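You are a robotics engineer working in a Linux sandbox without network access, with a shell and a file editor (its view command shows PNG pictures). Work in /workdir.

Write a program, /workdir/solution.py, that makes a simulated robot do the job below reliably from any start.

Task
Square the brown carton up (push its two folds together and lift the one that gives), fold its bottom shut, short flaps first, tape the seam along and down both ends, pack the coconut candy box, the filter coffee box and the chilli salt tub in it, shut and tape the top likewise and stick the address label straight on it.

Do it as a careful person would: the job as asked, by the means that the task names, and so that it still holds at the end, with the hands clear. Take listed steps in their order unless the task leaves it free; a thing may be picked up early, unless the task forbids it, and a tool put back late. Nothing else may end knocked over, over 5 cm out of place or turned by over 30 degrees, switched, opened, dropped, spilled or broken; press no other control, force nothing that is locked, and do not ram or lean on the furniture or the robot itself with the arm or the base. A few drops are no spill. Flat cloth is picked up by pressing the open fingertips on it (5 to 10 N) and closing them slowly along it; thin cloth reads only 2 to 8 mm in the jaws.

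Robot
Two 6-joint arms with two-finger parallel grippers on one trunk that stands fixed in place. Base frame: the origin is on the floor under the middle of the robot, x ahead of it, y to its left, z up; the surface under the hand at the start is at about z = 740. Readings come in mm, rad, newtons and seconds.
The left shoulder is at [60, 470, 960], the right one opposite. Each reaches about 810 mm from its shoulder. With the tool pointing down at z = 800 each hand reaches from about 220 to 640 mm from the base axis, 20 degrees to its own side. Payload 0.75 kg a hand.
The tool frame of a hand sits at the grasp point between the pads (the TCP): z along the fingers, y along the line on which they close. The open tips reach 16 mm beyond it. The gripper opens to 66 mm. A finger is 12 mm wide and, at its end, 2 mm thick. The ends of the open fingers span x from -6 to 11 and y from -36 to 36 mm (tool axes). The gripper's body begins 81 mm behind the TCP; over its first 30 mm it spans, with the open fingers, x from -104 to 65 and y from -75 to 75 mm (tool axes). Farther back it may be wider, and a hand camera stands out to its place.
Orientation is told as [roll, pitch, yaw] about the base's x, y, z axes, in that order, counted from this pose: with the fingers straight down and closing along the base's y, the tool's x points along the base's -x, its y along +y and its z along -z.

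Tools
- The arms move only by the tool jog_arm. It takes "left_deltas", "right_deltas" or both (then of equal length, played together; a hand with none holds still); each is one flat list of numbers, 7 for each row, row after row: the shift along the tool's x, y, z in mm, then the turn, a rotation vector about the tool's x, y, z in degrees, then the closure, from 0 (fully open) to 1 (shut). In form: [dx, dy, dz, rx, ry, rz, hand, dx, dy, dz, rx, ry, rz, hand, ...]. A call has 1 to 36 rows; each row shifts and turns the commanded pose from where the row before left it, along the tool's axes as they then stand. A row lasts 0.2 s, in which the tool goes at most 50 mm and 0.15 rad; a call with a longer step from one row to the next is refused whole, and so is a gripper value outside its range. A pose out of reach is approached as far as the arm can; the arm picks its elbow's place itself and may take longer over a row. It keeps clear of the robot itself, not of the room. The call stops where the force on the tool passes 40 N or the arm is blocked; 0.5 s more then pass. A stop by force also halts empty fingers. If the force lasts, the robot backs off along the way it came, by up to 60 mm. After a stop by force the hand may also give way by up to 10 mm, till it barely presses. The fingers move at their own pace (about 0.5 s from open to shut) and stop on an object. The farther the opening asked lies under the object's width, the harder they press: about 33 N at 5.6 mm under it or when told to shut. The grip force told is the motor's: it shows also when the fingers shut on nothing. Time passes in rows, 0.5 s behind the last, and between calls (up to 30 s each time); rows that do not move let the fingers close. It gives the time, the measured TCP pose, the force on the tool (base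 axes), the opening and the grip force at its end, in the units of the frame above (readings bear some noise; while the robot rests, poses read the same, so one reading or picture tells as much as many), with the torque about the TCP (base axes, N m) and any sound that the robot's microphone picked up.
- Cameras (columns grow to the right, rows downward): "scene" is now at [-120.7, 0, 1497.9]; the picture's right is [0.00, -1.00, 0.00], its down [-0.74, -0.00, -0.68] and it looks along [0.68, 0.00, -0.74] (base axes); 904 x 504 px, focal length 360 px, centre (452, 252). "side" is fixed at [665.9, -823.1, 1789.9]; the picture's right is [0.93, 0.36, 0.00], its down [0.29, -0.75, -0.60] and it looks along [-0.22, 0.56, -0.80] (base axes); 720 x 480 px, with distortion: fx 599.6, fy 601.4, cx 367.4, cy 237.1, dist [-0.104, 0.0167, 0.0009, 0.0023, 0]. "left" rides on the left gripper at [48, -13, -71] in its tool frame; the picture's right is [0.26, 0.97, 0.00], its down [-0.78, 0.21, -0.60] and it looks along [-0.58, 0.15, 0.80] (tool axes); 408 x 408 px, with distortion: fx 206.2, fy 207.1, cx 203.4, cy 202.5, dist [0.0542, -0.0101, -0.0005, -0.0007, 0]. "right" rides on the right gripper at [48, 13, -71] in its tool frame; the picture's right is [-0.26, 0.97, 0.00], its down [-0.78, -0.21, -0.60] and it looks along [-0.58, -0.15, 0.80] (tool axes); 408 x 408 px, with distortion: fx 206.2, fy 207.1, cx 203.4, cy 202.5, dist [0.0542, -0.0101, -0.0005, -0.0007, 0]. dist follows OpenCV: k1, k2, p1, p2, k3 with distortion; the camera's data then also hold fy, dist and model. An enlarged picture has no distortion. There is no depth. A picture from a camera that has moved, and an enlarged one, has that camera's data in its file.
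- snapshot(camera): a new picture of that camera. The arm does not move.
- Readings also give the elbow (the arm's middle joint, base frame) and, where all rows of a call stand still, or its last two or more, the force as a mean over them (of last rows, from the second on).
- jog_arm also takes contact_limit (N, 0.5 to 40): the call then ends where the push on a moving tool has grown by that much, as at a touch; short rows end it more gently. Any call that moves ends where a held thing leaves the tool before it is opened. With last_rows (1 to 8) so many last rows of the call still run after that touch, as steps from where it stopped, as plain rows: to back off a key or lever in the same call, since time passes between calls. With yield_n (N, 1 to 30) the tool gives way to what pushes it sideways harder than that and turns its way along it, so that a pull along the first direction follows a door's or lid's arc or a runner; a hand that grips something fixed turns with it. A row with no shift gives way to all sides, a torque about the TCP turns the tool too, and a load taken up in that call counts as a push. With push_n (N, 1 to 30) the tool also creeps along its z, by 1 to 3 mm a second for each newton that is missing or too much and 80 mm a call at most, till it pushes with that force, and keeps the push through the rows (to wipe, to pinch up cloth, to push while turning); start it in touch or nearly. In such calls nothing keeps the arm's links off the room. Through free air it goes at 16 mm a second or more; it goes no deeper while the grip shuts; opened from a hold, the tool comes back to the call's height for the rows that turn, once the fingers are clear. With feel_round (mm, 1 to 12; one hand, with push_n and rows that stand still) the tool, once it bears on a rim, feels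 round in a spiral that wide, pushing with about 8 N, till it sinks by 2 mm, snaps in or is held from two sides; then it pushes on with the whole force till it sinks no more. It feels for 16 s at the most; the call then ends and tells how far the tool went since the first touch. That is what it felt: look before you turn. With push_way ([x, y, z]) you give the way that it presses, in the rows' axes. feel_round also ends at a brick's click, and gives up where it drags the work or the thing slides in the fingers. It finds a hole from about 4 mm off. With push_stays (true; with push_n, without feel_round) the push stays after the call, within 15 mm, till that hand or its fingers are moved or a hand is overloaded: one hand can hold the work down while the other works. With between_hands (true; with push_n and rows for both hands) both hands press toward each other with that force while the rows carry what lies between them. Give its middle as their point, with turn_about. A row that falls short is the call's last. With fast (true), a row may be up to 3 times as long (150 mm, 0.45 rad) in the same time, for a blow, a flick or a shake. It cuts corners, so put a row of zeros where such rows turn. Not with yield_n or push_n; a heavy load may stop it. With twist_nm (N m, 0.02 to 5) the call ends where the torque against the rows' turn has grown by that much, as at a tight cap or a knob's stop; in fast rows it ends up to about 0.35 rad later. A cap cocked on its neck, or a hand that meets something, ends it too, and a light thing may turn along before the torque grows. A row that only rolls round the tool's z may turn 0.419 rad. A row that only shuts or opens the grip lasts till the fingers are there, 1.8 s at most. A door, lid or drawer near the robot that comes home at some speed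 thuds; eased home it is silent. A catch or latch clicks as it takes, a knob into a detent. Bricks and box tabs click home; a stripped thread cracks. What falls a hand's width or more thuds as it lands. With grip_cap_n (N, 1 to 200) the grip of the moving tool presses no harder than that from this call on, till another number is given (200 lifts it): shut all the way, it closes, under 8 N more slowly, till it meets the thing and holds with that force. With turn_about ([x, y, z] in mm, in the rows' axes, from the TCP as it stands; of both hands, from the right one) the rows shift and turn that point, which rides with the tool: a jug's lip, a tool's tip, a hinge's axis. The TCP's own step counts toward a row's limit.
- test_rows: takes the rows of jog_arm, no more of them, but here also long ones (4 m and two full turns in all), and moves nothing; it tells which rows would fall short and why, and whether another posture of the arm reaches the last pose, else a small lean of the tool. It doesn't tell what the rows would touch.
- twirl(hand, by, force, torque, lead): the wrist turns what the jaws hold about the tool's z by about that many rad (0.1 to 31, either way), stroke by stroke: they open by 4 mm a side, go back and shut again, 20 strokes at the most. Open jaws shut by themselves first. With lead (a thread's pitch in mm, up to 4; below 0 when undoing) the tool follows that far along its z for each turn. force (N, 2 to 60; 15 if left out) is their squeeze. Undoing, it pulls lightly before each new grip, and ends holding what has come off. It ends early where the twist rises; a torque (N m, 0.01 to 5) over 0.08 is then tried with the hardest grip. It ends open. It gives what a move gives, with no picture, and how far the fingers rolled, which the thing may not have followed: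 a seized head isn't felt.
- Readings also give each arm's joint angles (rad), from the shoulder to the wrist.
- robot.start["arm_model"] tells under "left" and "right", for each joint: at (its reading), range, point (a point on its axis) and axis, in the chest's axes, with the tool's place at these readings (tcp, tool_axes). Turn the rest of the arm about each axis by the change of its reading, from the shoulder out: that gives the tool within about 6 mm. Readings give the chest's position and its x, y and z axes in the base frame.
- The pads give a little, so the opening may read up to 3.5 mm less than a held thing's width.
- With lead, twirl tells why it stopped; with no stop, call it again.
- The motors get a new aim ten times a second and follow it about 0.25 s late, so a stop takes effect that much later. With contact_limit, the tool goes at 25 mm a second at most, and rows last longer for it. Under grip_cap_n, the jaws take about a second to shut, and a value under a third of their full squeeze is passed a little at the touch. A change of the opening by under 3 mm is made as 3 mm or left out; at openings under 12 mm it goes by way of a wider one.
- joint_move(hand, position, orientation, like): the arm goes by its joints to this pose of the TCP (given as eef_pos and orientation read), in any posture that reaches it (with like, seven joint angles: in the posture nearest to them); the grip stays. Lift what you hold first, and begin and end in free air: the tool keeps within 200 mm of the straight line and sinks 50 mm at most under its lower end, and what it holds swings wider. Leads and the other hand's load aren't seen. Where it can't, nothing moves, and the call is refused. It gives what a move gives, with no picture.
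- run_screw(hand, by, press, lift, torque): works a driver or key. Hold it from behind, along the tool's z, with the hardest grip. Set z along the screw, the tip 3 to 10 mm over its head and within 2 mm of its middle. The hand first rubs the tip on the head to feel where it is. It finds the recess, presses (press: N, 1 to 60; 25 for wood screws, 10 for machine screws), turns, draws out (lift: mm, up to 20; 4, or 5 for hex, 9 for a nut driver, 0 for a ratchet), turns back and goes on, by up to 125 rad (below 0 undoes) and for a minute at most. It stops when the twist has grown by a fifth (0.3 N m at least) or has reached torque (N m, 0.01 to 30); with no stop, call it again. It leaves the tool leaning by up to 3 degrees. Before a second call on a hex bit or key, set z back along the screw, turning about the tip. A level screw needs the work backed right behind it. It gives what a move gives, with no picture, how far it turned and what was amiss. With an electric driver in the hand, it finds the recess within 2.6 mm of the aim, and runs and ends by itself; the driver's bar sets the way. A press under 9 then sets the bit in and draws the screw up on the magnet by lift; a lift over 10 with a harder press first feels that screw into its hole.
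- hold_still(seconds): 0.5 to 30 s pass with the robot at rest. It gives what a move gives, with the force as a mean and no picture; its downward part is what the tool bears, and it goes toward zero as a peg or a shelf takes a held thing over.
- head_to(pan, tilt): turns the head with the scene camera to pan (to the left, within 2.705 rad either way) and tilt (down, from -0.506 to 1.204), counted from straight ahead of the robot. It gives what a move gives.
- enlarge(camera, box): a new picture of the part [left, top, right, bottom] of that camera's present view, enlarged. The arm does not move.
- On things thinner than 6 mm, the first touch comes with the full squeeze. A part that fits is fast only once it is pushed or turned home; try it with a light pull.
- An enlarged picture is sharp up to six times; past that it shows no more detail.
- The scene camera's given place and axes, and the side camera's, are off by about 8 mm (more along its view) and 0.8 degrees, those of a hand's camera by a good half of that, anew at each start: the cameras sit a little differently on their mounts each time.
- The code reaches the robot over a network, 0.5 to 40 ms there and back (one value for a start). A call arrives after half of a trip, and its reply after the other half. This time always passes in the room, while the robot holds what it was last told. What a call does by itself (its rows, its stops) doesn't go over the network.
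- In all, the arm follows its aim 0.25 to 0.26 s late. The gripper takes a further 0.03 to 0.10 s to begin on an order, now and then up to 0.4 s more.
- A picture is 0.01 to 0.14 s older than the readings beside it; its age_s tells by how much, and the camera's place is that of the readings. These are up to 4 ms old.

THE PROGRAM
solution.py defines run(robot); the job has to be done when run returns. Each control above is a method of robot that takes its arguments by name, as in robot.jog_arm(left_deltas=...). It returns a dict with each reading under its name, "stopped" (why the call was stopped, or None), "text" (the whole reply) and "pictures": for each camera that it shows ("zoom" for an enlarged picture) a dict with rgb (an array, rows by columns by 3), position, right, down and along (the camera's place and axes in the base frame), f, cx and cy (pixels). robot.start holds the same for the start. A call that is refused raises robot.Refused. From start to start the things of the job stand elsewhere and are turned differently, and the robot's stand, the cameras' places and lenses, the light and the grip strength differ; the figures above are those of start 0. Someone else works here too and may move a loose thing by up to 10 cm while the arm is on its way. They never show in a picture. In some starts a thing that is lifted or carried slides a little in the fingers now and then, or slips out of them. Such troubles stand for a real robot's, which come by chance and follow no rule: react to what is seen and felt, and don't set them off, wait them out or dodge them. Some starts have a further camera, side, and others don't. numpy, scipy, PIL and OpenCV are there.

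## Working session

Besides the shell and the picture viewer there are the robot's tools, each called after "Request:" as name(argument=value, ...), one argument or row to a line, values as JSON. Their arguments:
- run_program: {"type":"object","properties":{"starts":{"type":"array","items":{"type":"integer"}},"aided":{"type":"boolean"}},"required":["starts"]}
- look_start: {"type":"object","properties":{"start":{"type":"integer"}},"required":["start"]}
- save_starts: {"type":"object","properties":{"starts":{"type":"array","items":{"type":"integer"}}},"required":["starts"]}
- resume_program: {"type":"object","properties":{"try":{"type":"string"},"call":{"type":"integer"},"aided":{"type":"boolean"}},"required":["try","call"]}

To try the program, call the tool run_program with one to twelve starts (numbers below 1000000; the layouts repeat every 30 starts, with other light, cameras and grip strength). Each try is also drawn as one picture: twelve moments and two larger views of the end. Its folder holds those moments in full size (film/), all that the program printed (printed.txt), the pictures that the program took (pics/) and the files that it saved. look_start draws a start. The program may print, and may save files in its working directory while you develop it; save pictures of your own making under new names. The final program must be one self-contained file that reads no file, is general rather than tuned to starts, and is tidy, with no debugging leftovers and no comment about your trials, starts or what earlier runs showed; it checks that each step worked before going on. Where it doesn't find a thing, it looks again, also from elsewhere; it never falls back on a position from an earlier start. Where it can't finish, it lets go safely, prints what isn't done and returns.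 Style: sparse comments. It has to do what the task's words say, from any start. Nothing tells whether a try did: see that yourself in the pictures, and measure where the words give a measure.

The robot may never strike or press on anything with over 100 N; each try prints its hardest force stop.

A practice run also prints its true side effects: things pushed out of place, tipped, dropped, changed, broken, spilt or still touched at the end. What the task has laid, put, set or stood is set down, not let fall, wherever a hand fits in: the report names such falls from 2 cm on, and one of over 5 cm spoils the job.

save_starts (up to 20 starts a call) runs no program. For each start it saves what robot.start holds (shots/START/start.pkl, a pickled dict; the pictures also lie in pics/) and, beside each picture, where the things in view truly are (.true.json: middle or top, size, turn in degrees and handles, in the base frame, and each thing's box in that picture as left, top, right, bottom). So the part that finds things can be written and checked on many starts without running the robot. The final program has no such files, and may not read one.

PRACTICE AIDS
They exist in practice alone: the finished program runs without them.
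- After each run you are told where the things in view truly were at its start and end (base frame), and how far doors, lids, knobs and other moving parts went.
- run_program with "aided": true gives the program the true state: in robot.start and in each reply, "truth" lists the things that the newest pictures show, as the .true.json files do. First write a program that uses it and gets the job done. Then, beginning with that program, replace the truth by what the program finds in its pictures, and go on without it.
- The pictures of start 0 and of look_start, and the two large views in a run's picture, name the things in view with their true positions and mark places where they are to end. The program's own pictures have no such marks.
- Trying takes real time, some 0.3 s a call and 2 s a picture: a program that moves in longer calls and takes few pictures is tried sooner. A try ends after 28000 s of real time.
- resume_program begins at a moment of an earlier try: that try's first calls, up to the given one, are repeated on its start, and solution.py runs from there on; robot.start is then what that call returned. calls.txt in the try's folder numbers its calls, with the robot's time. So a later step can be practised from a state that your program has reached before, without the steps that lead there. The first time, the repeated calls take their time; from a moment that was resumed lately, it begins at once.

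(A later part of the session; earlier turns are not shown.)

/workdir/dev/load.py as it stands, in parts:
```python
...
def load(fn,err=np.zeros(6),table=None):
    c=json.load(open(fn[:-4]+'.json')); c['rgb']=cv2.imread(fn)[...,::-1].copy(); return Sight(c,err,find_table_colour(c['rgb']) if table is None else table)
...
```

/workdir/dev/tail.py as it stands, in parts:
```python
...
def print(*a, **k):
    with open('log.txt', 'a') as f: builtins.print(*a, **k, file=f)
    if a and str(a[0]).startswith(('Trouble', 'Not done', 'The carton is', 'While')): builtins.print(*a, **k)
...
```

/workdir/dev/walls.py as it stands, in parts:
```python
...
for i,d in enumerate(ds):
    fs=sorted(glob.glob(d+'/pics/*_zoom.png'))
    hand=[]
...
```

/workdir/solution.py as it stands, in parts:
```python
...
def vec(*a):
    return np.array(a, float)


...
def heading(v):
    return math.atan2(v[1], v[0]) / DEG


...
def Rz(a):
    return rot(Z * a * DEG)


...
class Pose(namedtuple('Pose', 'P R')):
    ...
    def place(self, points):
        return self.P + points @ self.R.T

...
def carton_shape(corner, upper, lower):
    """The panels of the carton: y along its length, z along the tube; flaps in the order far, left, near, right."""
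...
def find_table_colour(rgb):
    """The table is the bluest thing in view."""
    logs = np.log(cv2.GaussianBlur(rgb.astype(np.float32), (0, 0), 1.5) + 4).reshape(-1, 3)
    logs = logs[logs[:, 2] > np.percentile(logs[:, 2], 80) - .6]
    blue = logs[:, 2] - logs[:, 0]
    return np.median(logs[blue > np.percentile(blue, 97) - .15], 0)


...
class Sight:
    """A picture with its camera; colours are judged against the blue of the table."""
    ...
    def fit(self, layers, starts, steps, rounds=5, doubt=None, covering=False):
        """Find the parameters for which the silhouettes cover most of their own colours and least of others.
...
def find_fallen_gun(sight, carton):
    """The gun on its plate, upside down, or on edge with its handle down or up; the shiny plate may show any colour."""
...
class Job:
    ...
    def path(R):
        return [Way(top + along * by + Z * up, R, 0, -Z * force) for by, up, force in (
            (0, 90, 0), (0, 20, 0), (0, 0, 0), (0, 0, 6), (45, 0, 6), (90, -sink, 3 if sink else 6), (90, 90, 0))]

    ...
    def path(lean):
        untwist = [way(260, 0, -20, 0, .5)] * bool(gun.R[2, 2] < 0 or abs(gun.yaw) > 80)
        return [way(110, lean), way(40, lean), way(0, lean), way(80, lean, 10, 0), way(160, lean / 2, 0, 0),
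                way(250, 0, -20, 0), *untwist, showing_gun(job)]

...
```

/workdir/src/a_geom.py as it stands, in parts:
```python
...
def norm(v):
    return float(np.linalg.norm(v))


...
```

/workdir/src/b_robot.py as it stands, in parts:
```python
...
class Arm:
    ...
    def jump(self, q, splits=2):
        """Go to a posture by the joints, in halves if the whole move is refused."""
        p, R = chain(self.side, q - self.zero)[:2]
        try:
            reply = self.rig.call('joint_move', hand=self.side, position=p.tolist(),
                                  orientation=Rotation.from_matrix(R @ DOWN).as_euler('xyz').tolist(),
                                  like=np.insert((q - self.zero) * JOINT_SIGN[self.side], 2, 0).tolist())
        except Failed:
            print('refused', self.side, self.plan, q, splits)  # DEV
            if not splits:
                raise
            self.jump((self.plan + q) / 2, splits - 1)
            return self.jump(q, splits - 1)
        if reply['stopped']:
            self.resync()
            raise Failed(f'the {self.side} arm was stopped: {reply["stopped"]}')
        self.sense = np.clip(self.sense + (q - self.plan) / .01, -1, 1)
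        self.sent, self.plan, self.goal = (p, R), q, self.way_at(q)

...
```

View /workdir/runs/098_start174/film.png

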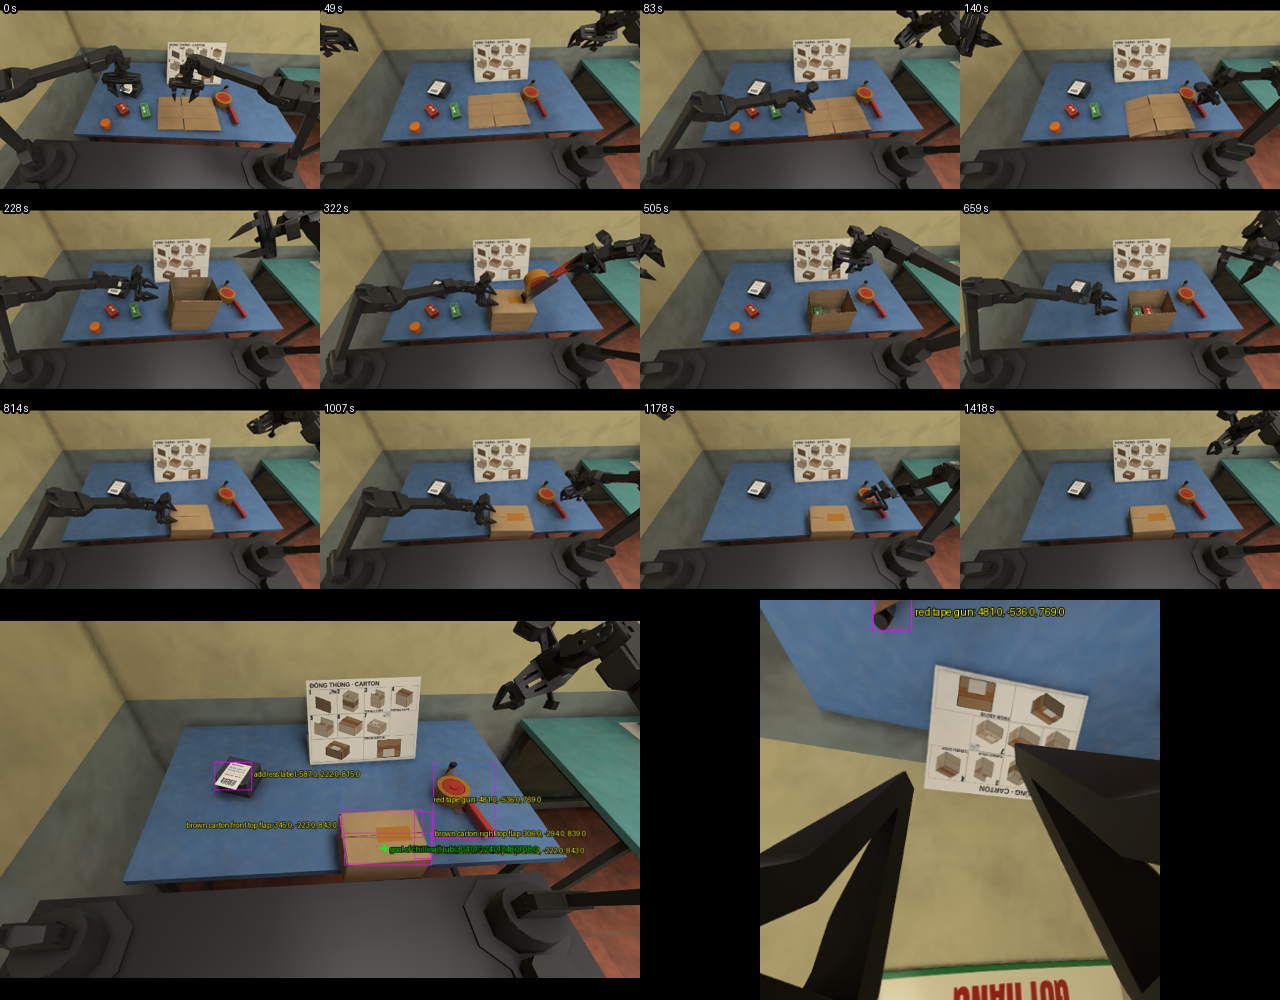

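View /workdir/runs/098_start179/film.png

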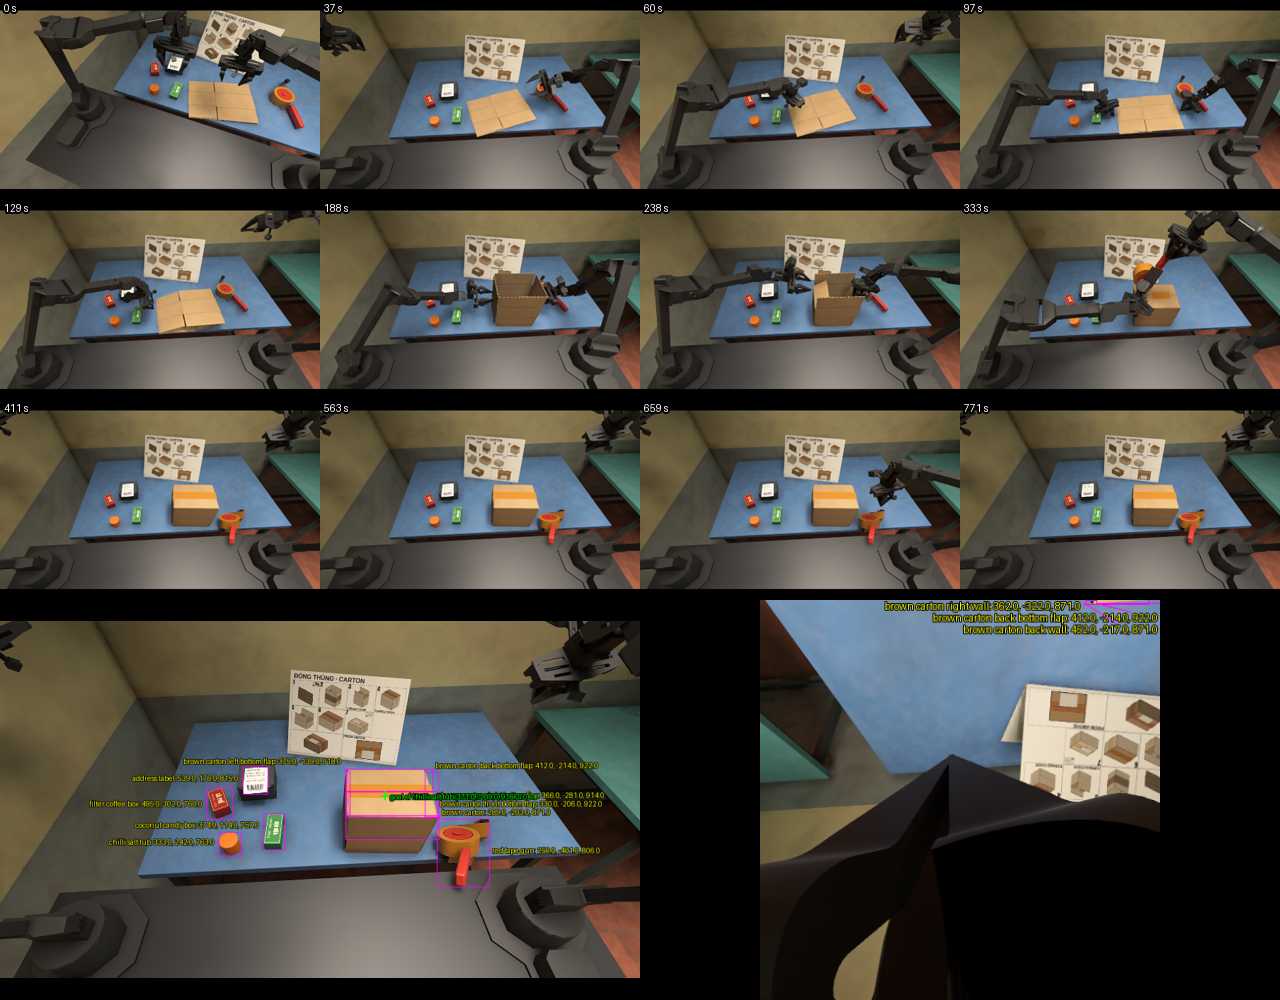

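```bash
cd /workdir && P=runs/098_start179/pics; ls $P | grep -v json | tr '\n' ' ' | sed 's/_zoom.png//g' | cut -c150-600; echo; sed -n '225,275p' runs/098_start179/calls.txt | cut -c1-200 | tr '\n' ';'; echo; P=runs/098_start174/pics; ls $P | grep -v json | tr '\n' ' ' | sed 's/_zoom.png//g' | cut -c330-900; echo; awk '$2>640 && $2<900' runs/098_start174/calls.txt | sed 's/jog_arm/j/;s/joint_move/J/;s/enlarge/E/;s/ s / /' | tr '\n' ';'
```

```text
55 056 057 058 067 079 080 089 101 106 111 117 125 134 141 142 153 161 162 172 178 184 193 198 208 212 216 222 225 226 236 242 272 273 280 286 293 300 301 302 308 315 322 328 329 330 337 343 350 356 357 359 365 372 378 384 385 387 393 399 406 412 413 414 421 427 434 440 441 442 448 455 461 467 

225 332.9 s jog_arm;226 333.6 s jog_arm;227 334.9 s jog_arm;228 340.7 s jog_arm;229 341.6 s jog_arm;230 344.1 s jog_arm;231 345.6 s hold_still;232 348.5 s jog_arm;233 350.7 s joint_move;234 352.9 s jog_arm;235 354.7 s joint_move;236 354.7 s enlarge;237 354.9 s enlarge;238 359.9 s joint_move;239 361.3 s joint_move;240 362.1 s jog_arm;241 368.2 s jog_arm;242 369.9 s joint_move;243 369.9 s enlarge;244 373.7 s joint_move;245 375.1 s joint_move;246 375.8 s jog_arm;247 381.9 s jog_arm;248 383.6 s joint_move;249 383.6 s enlarge;250 387.4 s joint_move;251 388.8 s joint_move;252 389.5 s jog_arm;253 395.7 s jog_arm;254 397.3 s joint_move;255 397.3 s enlarge;256 401.3 s joint_move;257 402.7 s joint_move;258 403.6 s jog_arm;259 409.7 s jog_arm;260 411.4 s joint_move;261 411.4 s enlarge;262 414.5 s enlarge;263 414.8 s enlarge;264 418.7 s joint_move;265 420.1 s joint_move;266 420.9 s jog_arm;267 427.0 s jog_arm;268 428.7 s joint_move;269 428.7 s enlarge;270 433.5 s joint_move;271 435.2 s joint_move;272 435.9 s jog_arm;273 442.1 s jog_arm;274 443.5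 s joint_move;275 443.5 s enlarge;
42 343 344 350 354 361 362 363 364 365 371 375 377 385 386 387 388 393 397 404 405 406 407 413 417 419 426 427 428 434 437 438 439 444 448 455 456 457 463 467 473 478 481 482 483 489 493 495 502 510 515 520 527 532 541 544 548 559 560 568 571 577 578 587 590 592 594 596 602 608 609 614 619 622 623 633 639 647 652 659 662 664 670 676 677 681 686 689 690 696 704 709 716 719 721 726 732 733 738 743 746 747 753 760 765 773 776 778 783 789 790 794 799 802 805 806 813 820 825 834 837 839 845 851 852 856 861 864 865 871 878 884 891 894 896 901 907 908 912 917 920 921 928 

447 641.3 j;448 641.3 E;449 643.9 j;450 645.4 j;451 646.7 j;452 649.6 j;453 651.6 j;454 653.1 J;455 653.1 E;456 656.9 J;457 658.6 J;458 659.3 j;459 660.9 J;460 662.3 J;461 663.6 j;462 663.6 E;463 664.7 j;464 667.7 j;465 671.2 hold_still;466 673.5 j;467 673.5 E;468 675.2 J;469 678.0 J;470 679.3 J;471 680.0 j;472 680.0 E;473 683.4 j;474 686.7 j;475 692.2 hold_still;476 693.3 j;477 695.6 j;478 695.6 E;479 697.1 J;480 699.5 J;481 701.2 J;482 702.4 j;483 702.4 E;484 704.3 j;485 707.5 j;486 708.4 j;487 711.7 j;488 713.9 j;489 717.0 j;490 717.9 j;491 720.5 j;492 720.5 E;493 722.9 j;494 724.1 J;495 724.1 E;496 726.2 J;497 727.5 J;498 728.8 j;499 728.8 E;500 730.3 j;501 731.6 j;502 733.1 j;503 735.1 j;504 736.6 hold_still;505 739.4 j;506 741.1 J;507 743.3 j;508 744.3 J;509 744.3 E;510 744.6 E;511 749.5 J;512 750.9 J;513 751.6 j;514 752.9 j;515 754.1 j;516 755.6 j;517 760.3 j;518 760.3 E;519 762.8 j;520 764.3 j;521 764.3 E;522 766.9 j;523 772.3 j;524 773.6 j;525 775.3 j;526 775.3 E;527 775.5 E;528 777.8 j;529 778.9 J;530 780.2 J;531 781.9 J;532 783.1 j;533 785.3 J;534 786.8 J;535 787.6 j;536 787.6 E;537 789.0 j;538 791.5 j;539 791.5 E;540 792.7 j;541 792.7 E;542 794.0 j;543 794.0 E;544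 795.2 j;545 795.2 E;546 796.4 j;547 799.1 j;548 800.2 j;549 802.0 J;550 803.4 J;551 803.4 E;552 804.6 J;553 806.3 J;554 807.0 j;555 808.2 j;556 811.1 j;557 811.1 E;558 811.5 E;559 813.8 J;560 815.1 J;561 815.9 j;562 815.9 E;563 817.4 j;564 818.5 j;565 820.2 j;566 825.1 j;567 825.2 E;568 827.6 j;569 829.1 j;570 829.1 E;571 829.2 E;572 833.6 j;573 834.3 j;574 835.6 j;575 836.4 j;576 837.1 j;577 837.8 j;578 840.1 j;579 841.0 j;580 842.6 j;581 842.6 E;582 845.3 j;583 847.1 J;584 850.4 J;585 852.8 J;586 855.0 j;587 855.0 E;588 857.0 j;589 858.7 j;590 861.6 j;591 867.0 j;592 868.3 j;593 870.0 j;594 870.0 E;595 872.3 j;596 874.6 J;597 876.8 j;598 877.9 J;599 877.9 E;600 881.7 J;601 883.4 J;602 884.1 j;603 887.9 J;604 889.5 J;605 890.8 j;606 890.8 E;607 892.2 j;608 896.0 j;609 896.0 E;610 898.0 j;611 898.0 E;
```

```bash
cd /workdir && cat > dev/pics.py <<'EOF'
# python3 dev/pics.py RUN_startN t0 t1 [cols width]: montage of the program's pictures between two robot times
import sys,glob,json
from PIL import Image, ImageDraw
d='/workdir/runs/'+sys.argv[1]; t0,t1=map(float,sys.argv[2:4]); cols,w=(map(int,sys.argv[4:6]) if len(sys.argv)>4 else (4,400))
ts=[(int(l.split()[0]),float(l.split()[1])) for l in open(d+'/calls.txt') if 'enlarge' in l]
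fs=sorted(glob.glob(d+'/pics/*_zoom.png'),key=lambda f:int(f.split('/')[-1].split('_')[0]))
print(len(ts),len(fs))
sel=[(n,t,f) for (n,t),f in zip(ts,fs) if t0<=t<=t1]
h=int(w*.56); out=Image.new('RGB',(cols*w,h*((len(sel)+cols-1)//cols)))
for i,(n,t,f) in enumerate(sel):
    im=Image.open(f).convert('RGB'); im.thumbnail((w,h)); ImageDraw.Draw(im).text((4,4),f'call {n} t {t} {f.split("/")[-1][:4]}',fill='yellow'); out.paste(im,(i%cols*w,i//cols*h))
out.save('/workdir/v/m.png')
EOF
python3 dev/pics.py 098_start174 690 880
```

```text
221 221
```

View /workdir/v/m.png

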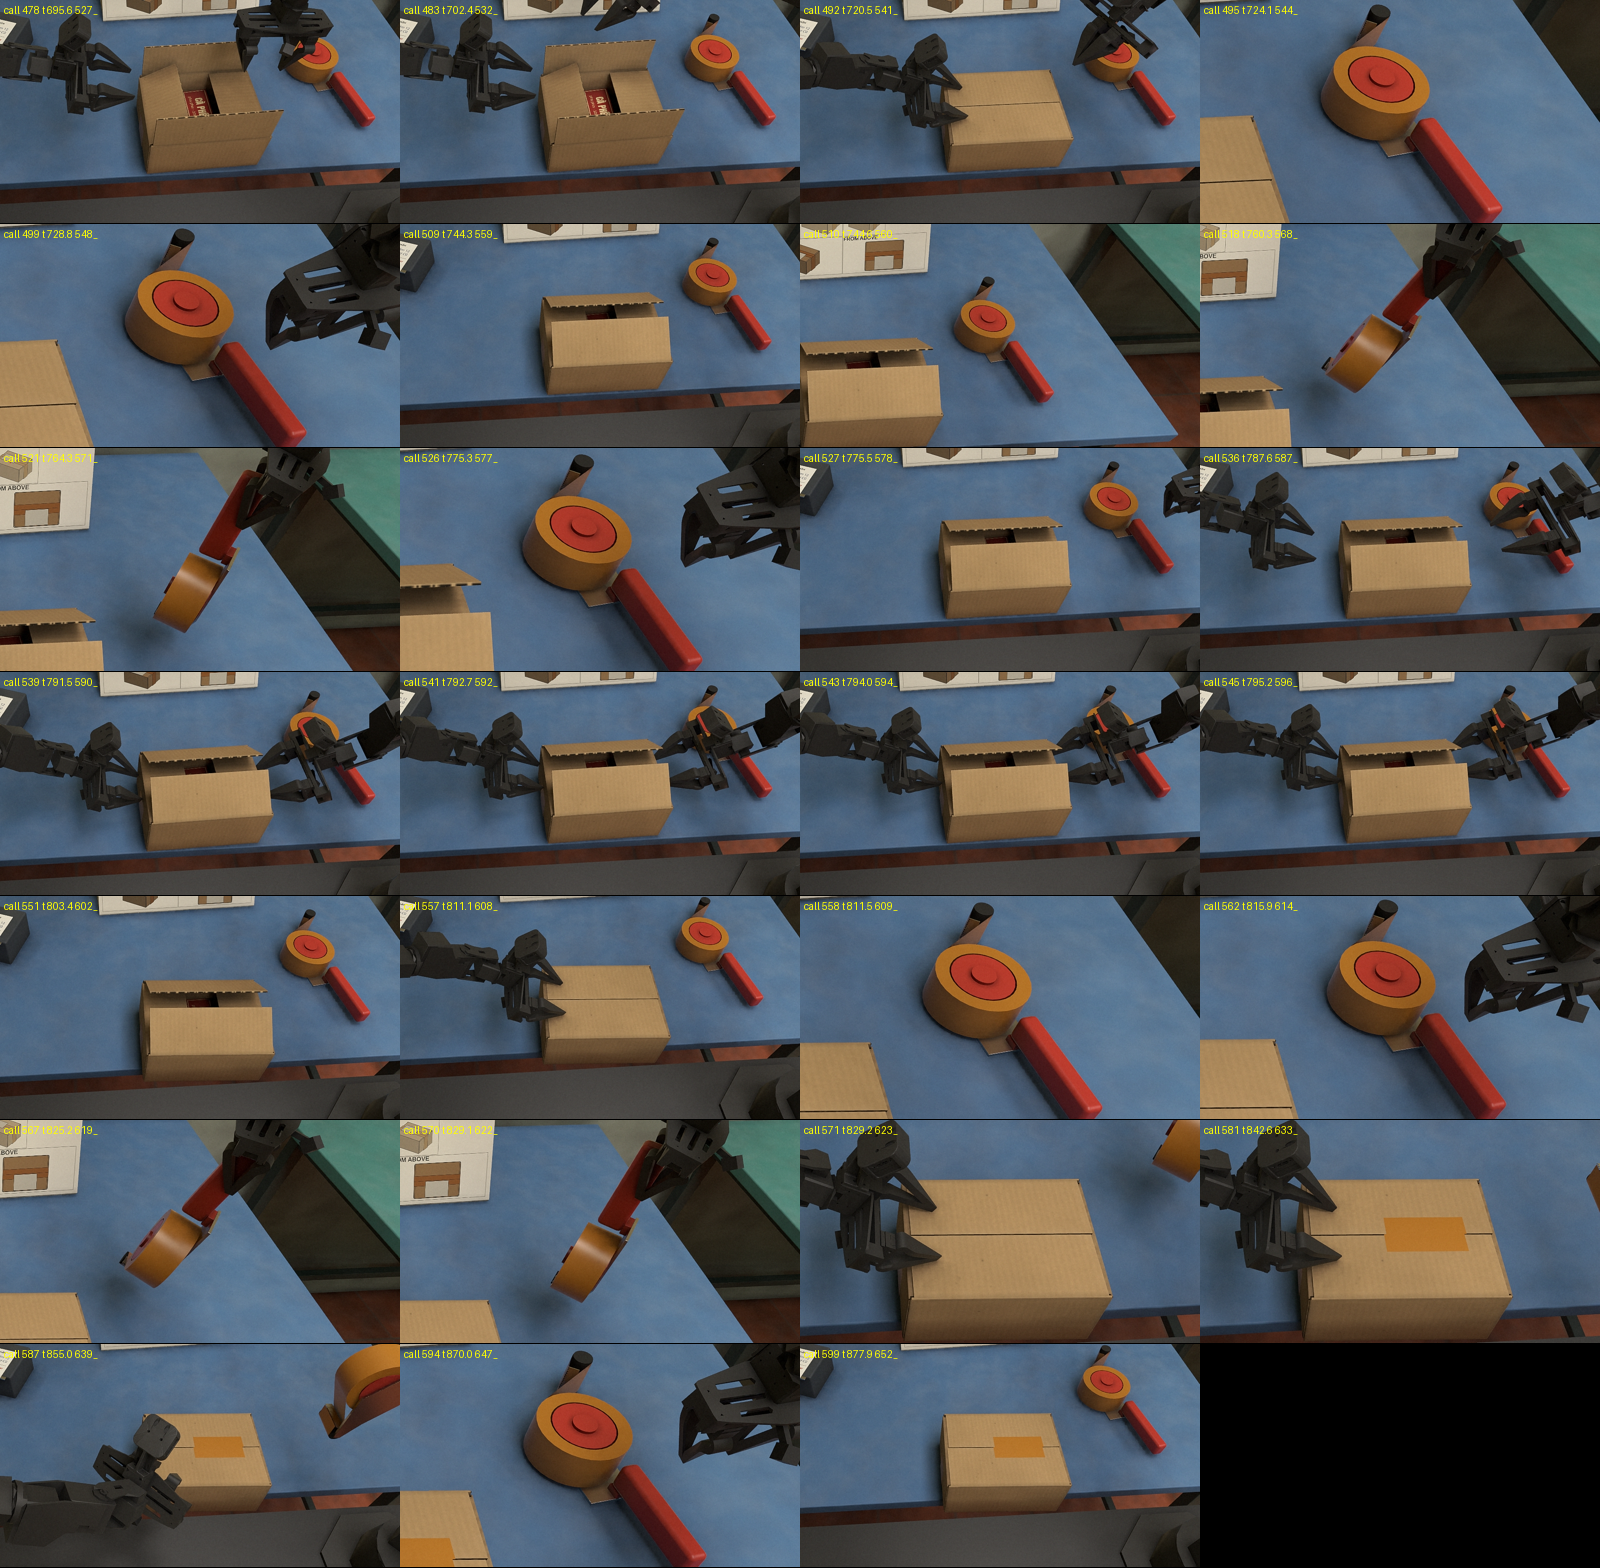

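```bash
cd /workdir && python3 - <<'EOF'
import sys,glob,json,numpy as np
from PIL import Image
sys.path.insert(0,'/workdir')
import solution as S
d='/workdir/runs/098_start174'
ts=[(int(l.split()[0]),float(l.split()[1])) for l in open(d+'/calls.txt') if 'enlarge' in l]
fs=sorted(glob.glob(d+'/pics/*_zoom.png'),key=lambda f:int(f.split('/')[-1].split('_')[0]))
wide=np.array(Image.open(sorted(glob.glob(d+'/pics/*_scene.png'))[1]).convert('RGB')); tc=S.find_table_colour(wide)
P=np.array([360,-220.])
for (n,t),f in zip(ts,fs):
    if not (720<t<725 or 744<t<744.5 or 775.4<t<812 or 877<t<912 or 960<t<1010): continue
    j=json.load(open(f[:-4]+'.json')); j['rgb']=np.array(Image.open(f).convert('RGB'))
    s=S.Sight(j,np.zeros(6),tc)
    for name,up in (('LD',S.LONG_DOWN),('SH',S.SHUT),('55',(55,90,55,90))):
        shape=lambda x,y,yaw: S.Pose(S.vec(x,y,S.UPRIGHT),S.Rz(yaw)).place(S.carton_shape(90,up,S.SHUT))
        x,q=s.fit([(shape,['card'],['table'])],[(*P+dd,0) for dd in ((0,0),(-40,0))],(8,8,4),doubt=S.vec(40,40,5))
        print(n,t,name,x.round(),round(q,2),end=' | ')
    print()
EOF
python3 dev/pics.py 098_start174 877 912 4 400
```

```text
492 720.5 LD [ 333. -190.    0.] 0.95 | 492 720.5 SH [ 334. -192.    0.] 0.98 | 492 720.5 55 [ 333. -190.    0.] 0.93 | 
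495 724.1 LD [ 334. -186.   -2.] 0.97 | 495 724.1 SH [ 331. -192.    0.] 1.0 | 495 724.1 55 [ 336. -184.   -4.] 0.91 | 
509 744.3 LD [ 334. -194.    0.] 0.96 | 509 744.3 SH [ 334. -196.    0.] 0.96 | 509 744.3 55 [ 333. -192.    0.] 0.96 | 
527 775.5 LD [ 334. -194.    0.] 0.96 | 527 775.5 SH [ 334. -196.    0.] 0.96 | 527 775.5 55 [ 334. -192.   -0.] 0.96 | 
536 787.6 LD [ 334. -194.    0.] 0.96 | 536 787.6 SH [ 334. -196.    0.] 0.96 | 536 787.6 55 [ 334. -192.   -0.] 0.96 | 
539 791.5 LD [ 334. -198.    2.] 0.96 | 539 791.5 SH [ 334. -199.    1.] 0.96 | 539 791.5 55 [ 334. -195.    1.] 0.96 | 
541 792.7 LD [ 334. -200.    1.] 0.96 | 541 792.7 SH [ 334. -201.    1.] 0.96 | 541 792.7 55 [ 334. -198.    1.] 0.96 | 
543 794.0 LD [ 334. -201.    1.] 0.96 | 543 794.0 SH [ 334. -202.    1.] 0.96 | 543 794.0 55 [ 334. -198.    1.] 0.96 | 
545 795.2 LD [ 334. -201.    1.] 0.95 | 545 795.2 SH [ 334. -202.    1.] 0.96 | 545 795.2 55 [ 334. -198.    1.] 0.96 | 
551 803.4 LD [ 296. -198.   -4.] 0.98 | 551 803.4 SH [ 296. -198.   -4.] 0.99 | 551 803.4 55 [ 296. -195.   -3.] 0.98 | 
557 811.1 LD [ 296. -194.   -3.] 0.97 | 557 811.1 SH [ 296. -195.   -3.] 0.99 | 557 811.1 55 [ 296. -194.   -4.] 0.95 | 
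558 811.5 LD [ 302. -188.   -7.] 0.98 | 558 811.5 SH [ 294. -196.   -2.] 1.0 | 558 811.5 55 [ 300. -186.   -6.] 0.94 | 
599 877.9 LD [ 296. -194.   -3.] 0.97 | 599 877.9 SH [ 296. -196.   -3.] 0.99 | 599 877.9 55 [ 295. -194.   -4.] 0.95 | 
606 890.8 LD [ 296. -194.   -3.] 0.97 | 606 890.8 SH [ 296. -196.   -3.] 0.99 | 606 890.8 55 [ 295. -194.   -4.] 0.95 | 
609 896.0 LD [ 298. -198.    0.] 0.96 | 609 896.0 SH [ 299. -199.    1.] 0.98 | 609 896.0 55 [ 298. -198.    0.] 0.95 | 
611 898.0 LD [ 298. -200.    0.] 0.96 | 611 898.0 SH [ 298. -200.    0.] 0.99 | 611 898.0 55 [ 298. -200.    0.] 0.94 | 
616 905.1 LD [ 293. -192.   -4.] 0.97 | 616 905.1 SH [ 293. -194.   -4.] 0.99 | 616 905.1 55 [ 292. -192.   -4.] 0.95 | 
654 967.5 LD [ 293. -192.   -4.] 0.97 | 654 967.5 SH [ 293. -194.   -4.] 0.99 | 654 967.5 55 [ 292. -192.   -4.] 0.95 | 
661 980.0 LD [ 293. -192.   -4.] 0.97 | 661 980.0 SH [ 293. -194.   -4.] 0.99 | 661 980.0 55 [ 292. -192.   -4.] 0.95 | 
664 985.1 LD [ 296. -198.    0.] 0.96 | 664 985.1 SH [ 296. -199.    1.] 0.98 | 664 985.1 55 [ 296. -198.    0.] 0.95 | 
666 987.3 LD [ 296. -199.    0.] 0.96 | 666 987.3 SH [ 296. -200.    0.] 0.99 | 666 987.3 55 [ 296. -199.    0.] 0.94 | 
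671 994.4 LD [ 292. -192.   -4.] 0.97 | 671 994.4 SH [ 291. -193.   -4.] 0.99 | 671 994.4 55 [ 290. -192.   -4.] 0.95 | 
677 1001.9 LD [ 292. -191.   -4.] 0.97 | 677 1001.9 SH [ 292. -192.   -4.] 0.99 | 677 1001.9 55 [ 290. -190.   -4.] 0.96 | 
678 1002.2 LD [ 296. -186.   -7.] 0.98 | 678 1002.2 SH [ 289. -194.   -2.] 1.0 | 678 1002.2 55 [ 290. -186.   -4.] 0.91 | 
682 1007.8 LD [ 294. -186.   -6.] 0.98 | 682 1007.8 SH [ 290. -194.   -2.] 1.0 | 682 1007.8 55 [ 292. -184.   -4.] 0.93 | 
221 221
```

View /workdir/v/m.png

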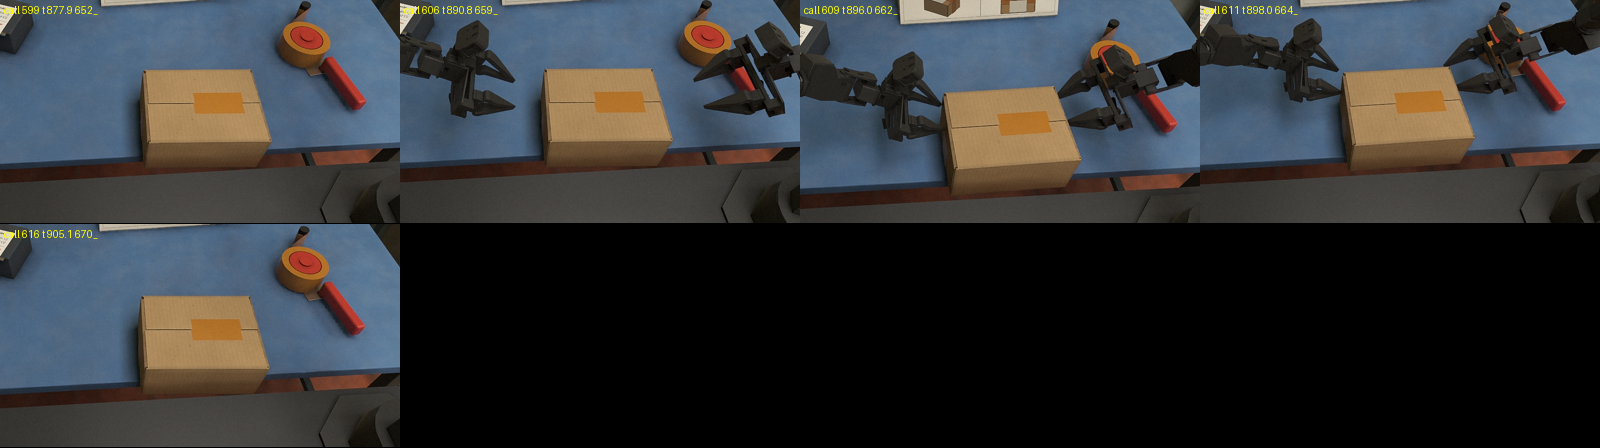

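```bash
cd /workdir && python3 dev/pics.py 098_start179 350 400 3 533
```

```text
94 94
```

View /workdir/v/m.png

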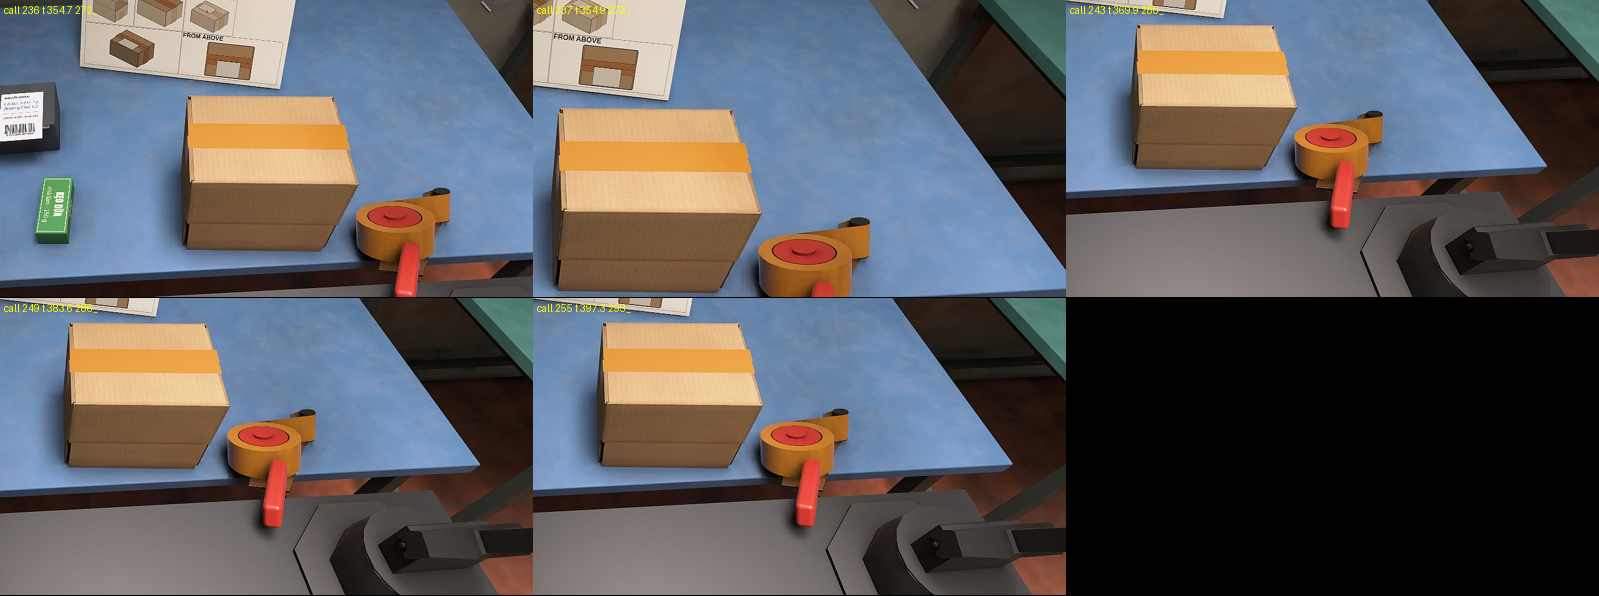

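View /workdir/start0/pics/000_side.png

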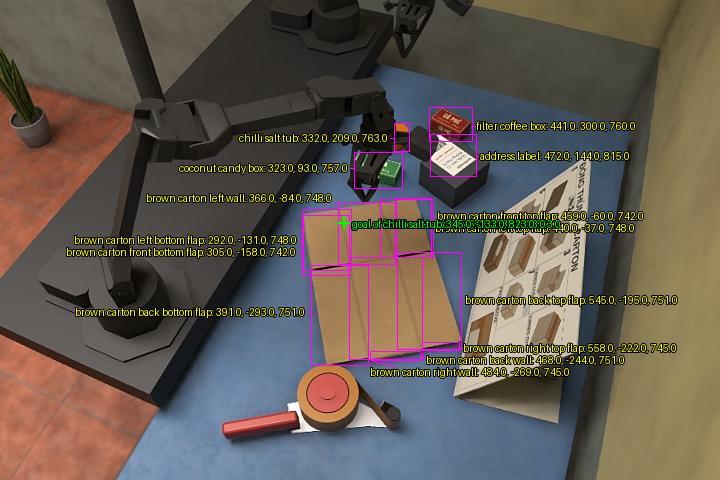

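```bash
cd /workdir && cat dev/falltest.py | head -50; python3 - <<'EOF'
import sys,glob,json,numpy as np,cv2
from PIL import Image
sys.path.insert(0,'/workdir')
import solution as S
np.set_printoptions(precision=2,suppress=True)
d='/workdir/runs/098_start179'
wide=np.array(Image.open(sorted(glob.glob(d+'/pics/*_scene.png'))[1]).convert('RGB')); tc=S.find_table_colour(wide)
for n in (273,280,286,293):
    f=f'{d}/pics/{n}_zoom.png'
    j=json.load(open(f[:-4]+'.json')); j['rgb']=np.array(Image.open(f).convert('RGB'))
    s=S.Sight(j,np.zeros(6),tc)
    shape=lambda x,y,yaw: S.Pose(S.vec(x,y,S.INVERTED),S.Rz(yaw)).place(S.carton_shape(90,S.SHUT,S.STRAIGHT))
    x,q=s.fit([(shape,['card'],['table'])],[(370,-210,-4)],(8,8,4),doubt=S.vec(40,40,5))
    try:
        g=S.find_fallen_gun(s,S.Pose(S.vec(*x[:2],S.INVERTED),S.Rz(x[2])).place(S.carton_shape(90,S.LONG_DOWN,S.STRAIGHT)))
        print(n,x,g.P,g.R[2],S.heading(g.R[:,0]))
    except S.Failed as e: print(n,e)
EOF
python3 - <<'EOF'
from PIL import Image
a=Image.open('/workdir/shots/0/pics/000_side.png') if __import__('os').path.exists('/workdir/shots/0/pics/000_side.png') else None
import glob; print(glob.glob('/workdir/shots/0/pics/*'))
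EOF
```

```text
exec(open('dev/off.py').read().replace("l if not l.endswith('# DEV') else ''","l if not l.endswith('# DEV') or 'fallen' in l else ''"))
import re,time
for d in sorted(sum([glob.glob(f'runs/{p}_*') for p in sys.argv[1:]],[])):
    seen=set()
    for f in sorted(glob.glob(d+'/fallen*.pkl'),key=lambda f:int(f.split('fallen')[1][:-4])):
        pic,err,tc,P,R=pickle.load(open(f,'rb')); k=tuple((P/8).round())
        if k in seen: continue
        seen.add(k); s=Sight(pic,err,tc); T=Pose(P,R); carton=[]
        log=open(d+'/log.txt').read().split('TRUE '+f.split('fallen')[1][:-4]+' ')[0]
        b=re.findall(r'^box \[(\S+) (\S+) (\S+?)[ \]]',log,re.M)
        if b:
            sh=lambda x,y,yaw: [p for up in (LONG_DOWN,SHUT) for p in Pose(vec(x,y,INVERTED),Rz(yaw)).place(carton_shape(90,up,STRAIGHT))]
            x=s.fit([(sh,['card'],['table'])],[vec(*map(float,b[-1]))],(4,4,2),doubt=vec(4,4,1))[0]; carton=sh(*x)
        t=time.time()
        try: g=find_fallen_gun(s,carton); r=((g.at(*GRIP)-T.at(*GRIP)).round(),(g.at(35,9,0)-T.at(35,9,0)).round(),round(norm(rotvec(g.R@R.T))/DEG))
        except Failed: r=None
        bad=r is None or norm(r[0])>16 or r[2]>12
        print('  BAD' if bad else '     ',f[5:],P[2],R[2].round(1),*(r or ['none']),f'{time.time()-t:.0f}s',flush=True)
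273 [ 381.   -224.5    -4.75] [ 269.39 -410.72  827.  ] [-0.74 -0.67  0.  ] -57.000000000000036
280 [ 381.5  -225.     -4.25] [ 270.35 -413.46  827.  ] [-0.74 -0.67  0.  ] -55.999999999999986
286 [ 381.  -224.5   -5. ] [ 269.48 -411.24  827.  ] [-0.74 -0.67  0.  ] -55.999999999999986
293 [ 381.5 -225.    -4.5] [ 269.4  -413.58  827.  ] [-0.74 -0.67  0.  ] -57.000000000000036
['/workdir/shots/0/pics/000_scene.png', '/workdir/shots/0/pics/000_left.json', '/workdir/shots/0/pics/000_left.png', '/workdir/shots/0/pics/000_side.true.json', '/workdir/shots/0/pics/000_scene.json', '/workdir/shots/0/pics/000_scene.true.json', '/workdir/shots/0/pics/000_right.true.json', '/workdir/shots/0/pics/000_right.png', '/workdir/shots/0/pics/000_left.true.json', '/workdir/shots/0/pics/000_side.json', '/workdir/shots/0/pics/000_right.json', '/workdir/shots/0/pics/000_side.png']
```

```bash
cd /workdir && python3 - <<'EOF'
from PIL import Image, ImageEnhance
a=Image.open('shots/0/pics/000_side.png').convert('RGB').crop((100,330,260,440)).resize((800,550),Image.BICUBIC)
b=Image.open('shots/0/pics/000_scene.png').convert('RGB').crop((640,290,800,400)).resize((800,550),Image.BICUBIC)
o=Image.new('RGB',(1600,550)); o.paste(ImageEnhance.Brightness(a).enhance(2.2),(0,0)); o.paste(ImageEnhance.Brightness(b).enhance(1.8),(800,0)); o.save('v/m.png')
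EOF
cat shots/0/pics/000_side.json; cat shots/0/pics/000_scene.json
```

```text
{"position": [665.9, -823.1, 1789.9], "right": [0.9319, 0.3626, 0.0], "down": [0.2904, -0.7464, -0.5988], "along": [-0.2172, 0.558, -0.8009], "f": 599.6, "cx": 367.4, "cy": 237.1, "fy": 601.4, "dist": [-0.104, 0.0167, 0.0009, 0.0023, 0], "model": "radial", "age_s": 0.048}{"position": [-120.7, 0.0, 1497.9], "right": [0.0006, -1.0, 0.0], "down": [-0.737, -0.0004, -0.6759], "along": [0.6759, 0.0004, -0.737], "f": 359.7, "cx": 452.0, "cy": 252.0, "age_s": 0.04}
```

View /workdir/v/m.png

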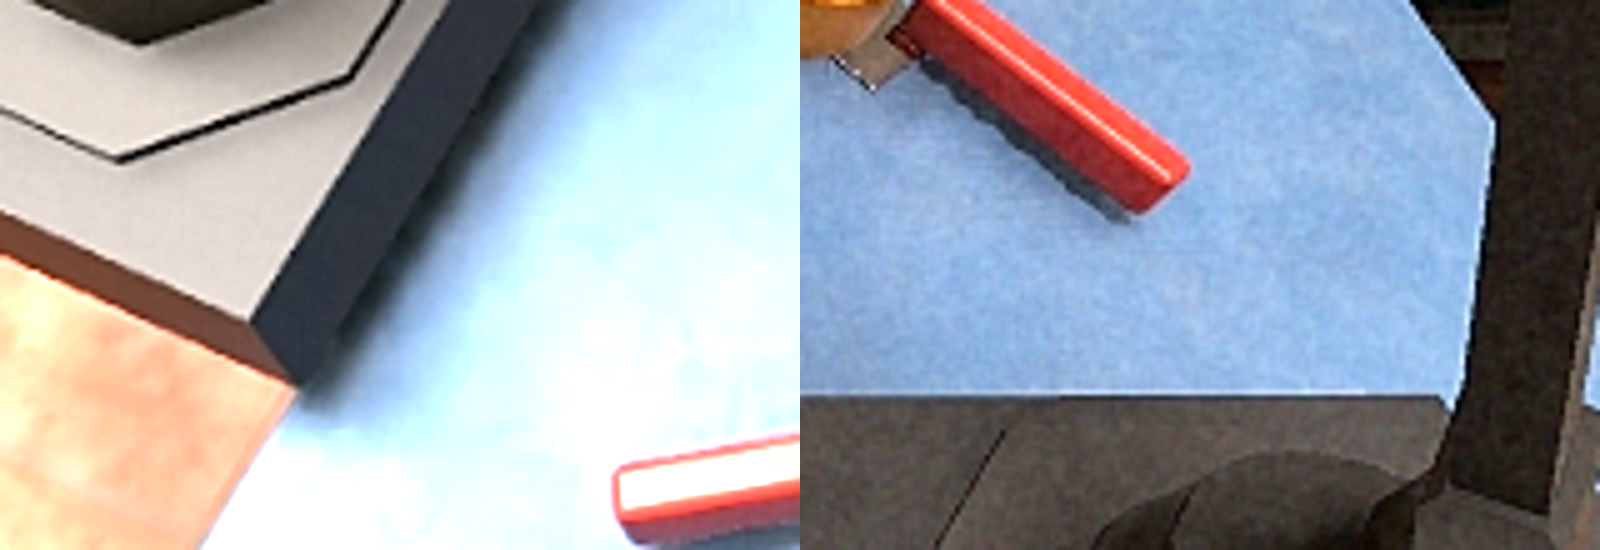

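```bash
cd /workdir && python3 - <<'EOF'
import json,numpy as np,cv2
def ray(fn,u):
    j=json.load(open(fn)); K=np.array([[j['f'],0,j['cx']],[0,j.get('fy',j['f']),j['cy']],[0,0,1]])
    p=cv2.undistortPoints(np.array([[u]],float),K,np.array(j.get('dist',[0]*5),float))[0,0]
    d=p[0]*np.array(j['right'])+p[1]*np.array(j['down'])+np.array(j['along']); return np.array(j['position']),d/np.linalg.norm(d)
R=[ray('shots/0/pics/000_side.json',(150,394.2)),ray('shots/0/pics/000_scene.json',(767.4,369.2))]
A=sum(np.eye(3)-np.outer(d,d) for _,d in R); b=sum((np.eye(3)-np.outer(d,d))@o for o,d in R); P=np.linalg.solve(A,b); print(P,[np.linalg.norm(np.cross(P-o,d)) for o,d in R])
o,d=ray('shots/0/pics/000_side.json',(100+298/5,330+385/5)); t=((P-o)[:2]@d[:2])/(d[:2]@d[:2]); print(o+t*d)
print(sorted(__import__('pickle').load(open('dev/edges.pkl','rb')).values()))
print({k:np.round(v).tolist() for k,v in __import__('pickle').load(open('dev/guns.pkl','rb')).items()})
EOF
cat dev/drop3.py
```

```text
[ 182.06080344 -602.50692952  837.46841456] [np.float64(2.723526463886602), np.float64(2.7235264638864796)]
[ 182.94165396 -600.59499897  776.53870233]
[224, 232, 232, 232, 236, 240, 241, 241, 242, 243, 250, 253, 257, 261, 264, 266, 267, 268, 270, 271, 272, 272, 274, 274, 277, 277, 278, 279, 280, 320]


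def true_rest(job):
    g = truth(job).get('red tape gun')
    if not g: return None
    C, H = vec(*g['centre']), vec(*g['handles'][0]); best = []
    for R0, *_ in GUN_RESTS:
        R1 = Rz(g['yaw']) @ R0
        def res(w):
            R = rot(w) @ R1
            return np.r_[(R @ vec(-93.2, -17, 0) - (H - C)) / .5, (math.acos(np.clip(R[2, 2], -1, 1)) / DEG - g['tilt']) / .4, wrap(heading(R[:, 0]) - g['yaw']) / .4, w / .3]
        s = least_squares(res, np.ones(3) * .01); best.append((s.cost, rot(s.x) @ R1))
    return Pose(C, min(best, key=lambda o: o[0])[1])
_see_gun = see_gun

def see_gun(job, expected):
    if job.gun_left: return _see_gun(job, expected)
    try: gun, err = _see_gun(job, expected), None
    except Failed as e: gun, err = None, e
    TRUTH.pop('red tape gun', None); job.rig.look(expected.P, 500); r = job.rig.call('enlarge', camera='scene', box=[452, 200, 752, 400])
    T = true_rest(job); n = job.rig.n
    if T:
        s = job.rig.look(T.P, 460); pickle.dump((s.picture, job.rig.camera_error, job.rig.table_colour, T.P, T.R), open(f'fallen{n}.pkl', 'wb'))
        print('TRUE', n, T.P, 'yaw', round(heading(T.R[:, 0])), 'up', T.R[2].round(2), 'seen', gun and ((gun.at(*GRIP) - T.at(*GRIP)).round(), round(norm(rotvec(gun.R @ T.R.T)) / DEG)))
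    else: print('TRUE', n, 'none', gun and gun.P); shot(job, f'none{n}', expected.P, 700, False)
    if err: raise err
    return gun
COUNT = [None]
_row = Arm.row
def row(arm, way):
    r = _row(arm, way)
    if arm.side == 'right' and arm.held and COUNT[0] is not None:
        COUNT[0] -= 1
        if COUNT[0] == 0: print('DROP at', way.P.round())
        if -5 < COUNT[0] <= 0: r[6] = .45
    return r
Arm.row = row
_tape = tape
def tape(job):
    rng = np.random.default_rng(int(job.gun_home.P[0] * 1000) + job.rig.n)
    COUNT[0] = int(rng.integers(10, 72)) if not job.tries else None
    try: _tape(job)
    finally: COUNT[0] = None
STEPS = [(n, tape if f is _tape else f, t) for n, f, t in STEPS]
TRIES = 6Traceback (most recent call last):
  File "<stdin>", line 10, in <module>
    return _wrapfunc(a, 'round', decimals=decimals, out=out)
    return _wrapit(obj, method, *args, **kwds)
    result = getattr(arr, method)(*args, **kwds)
TypeError: ufunc 'rint' not supported for the input types, and the inputs could not be safely coerced to any supported types according to the casting rule ''safe''
```

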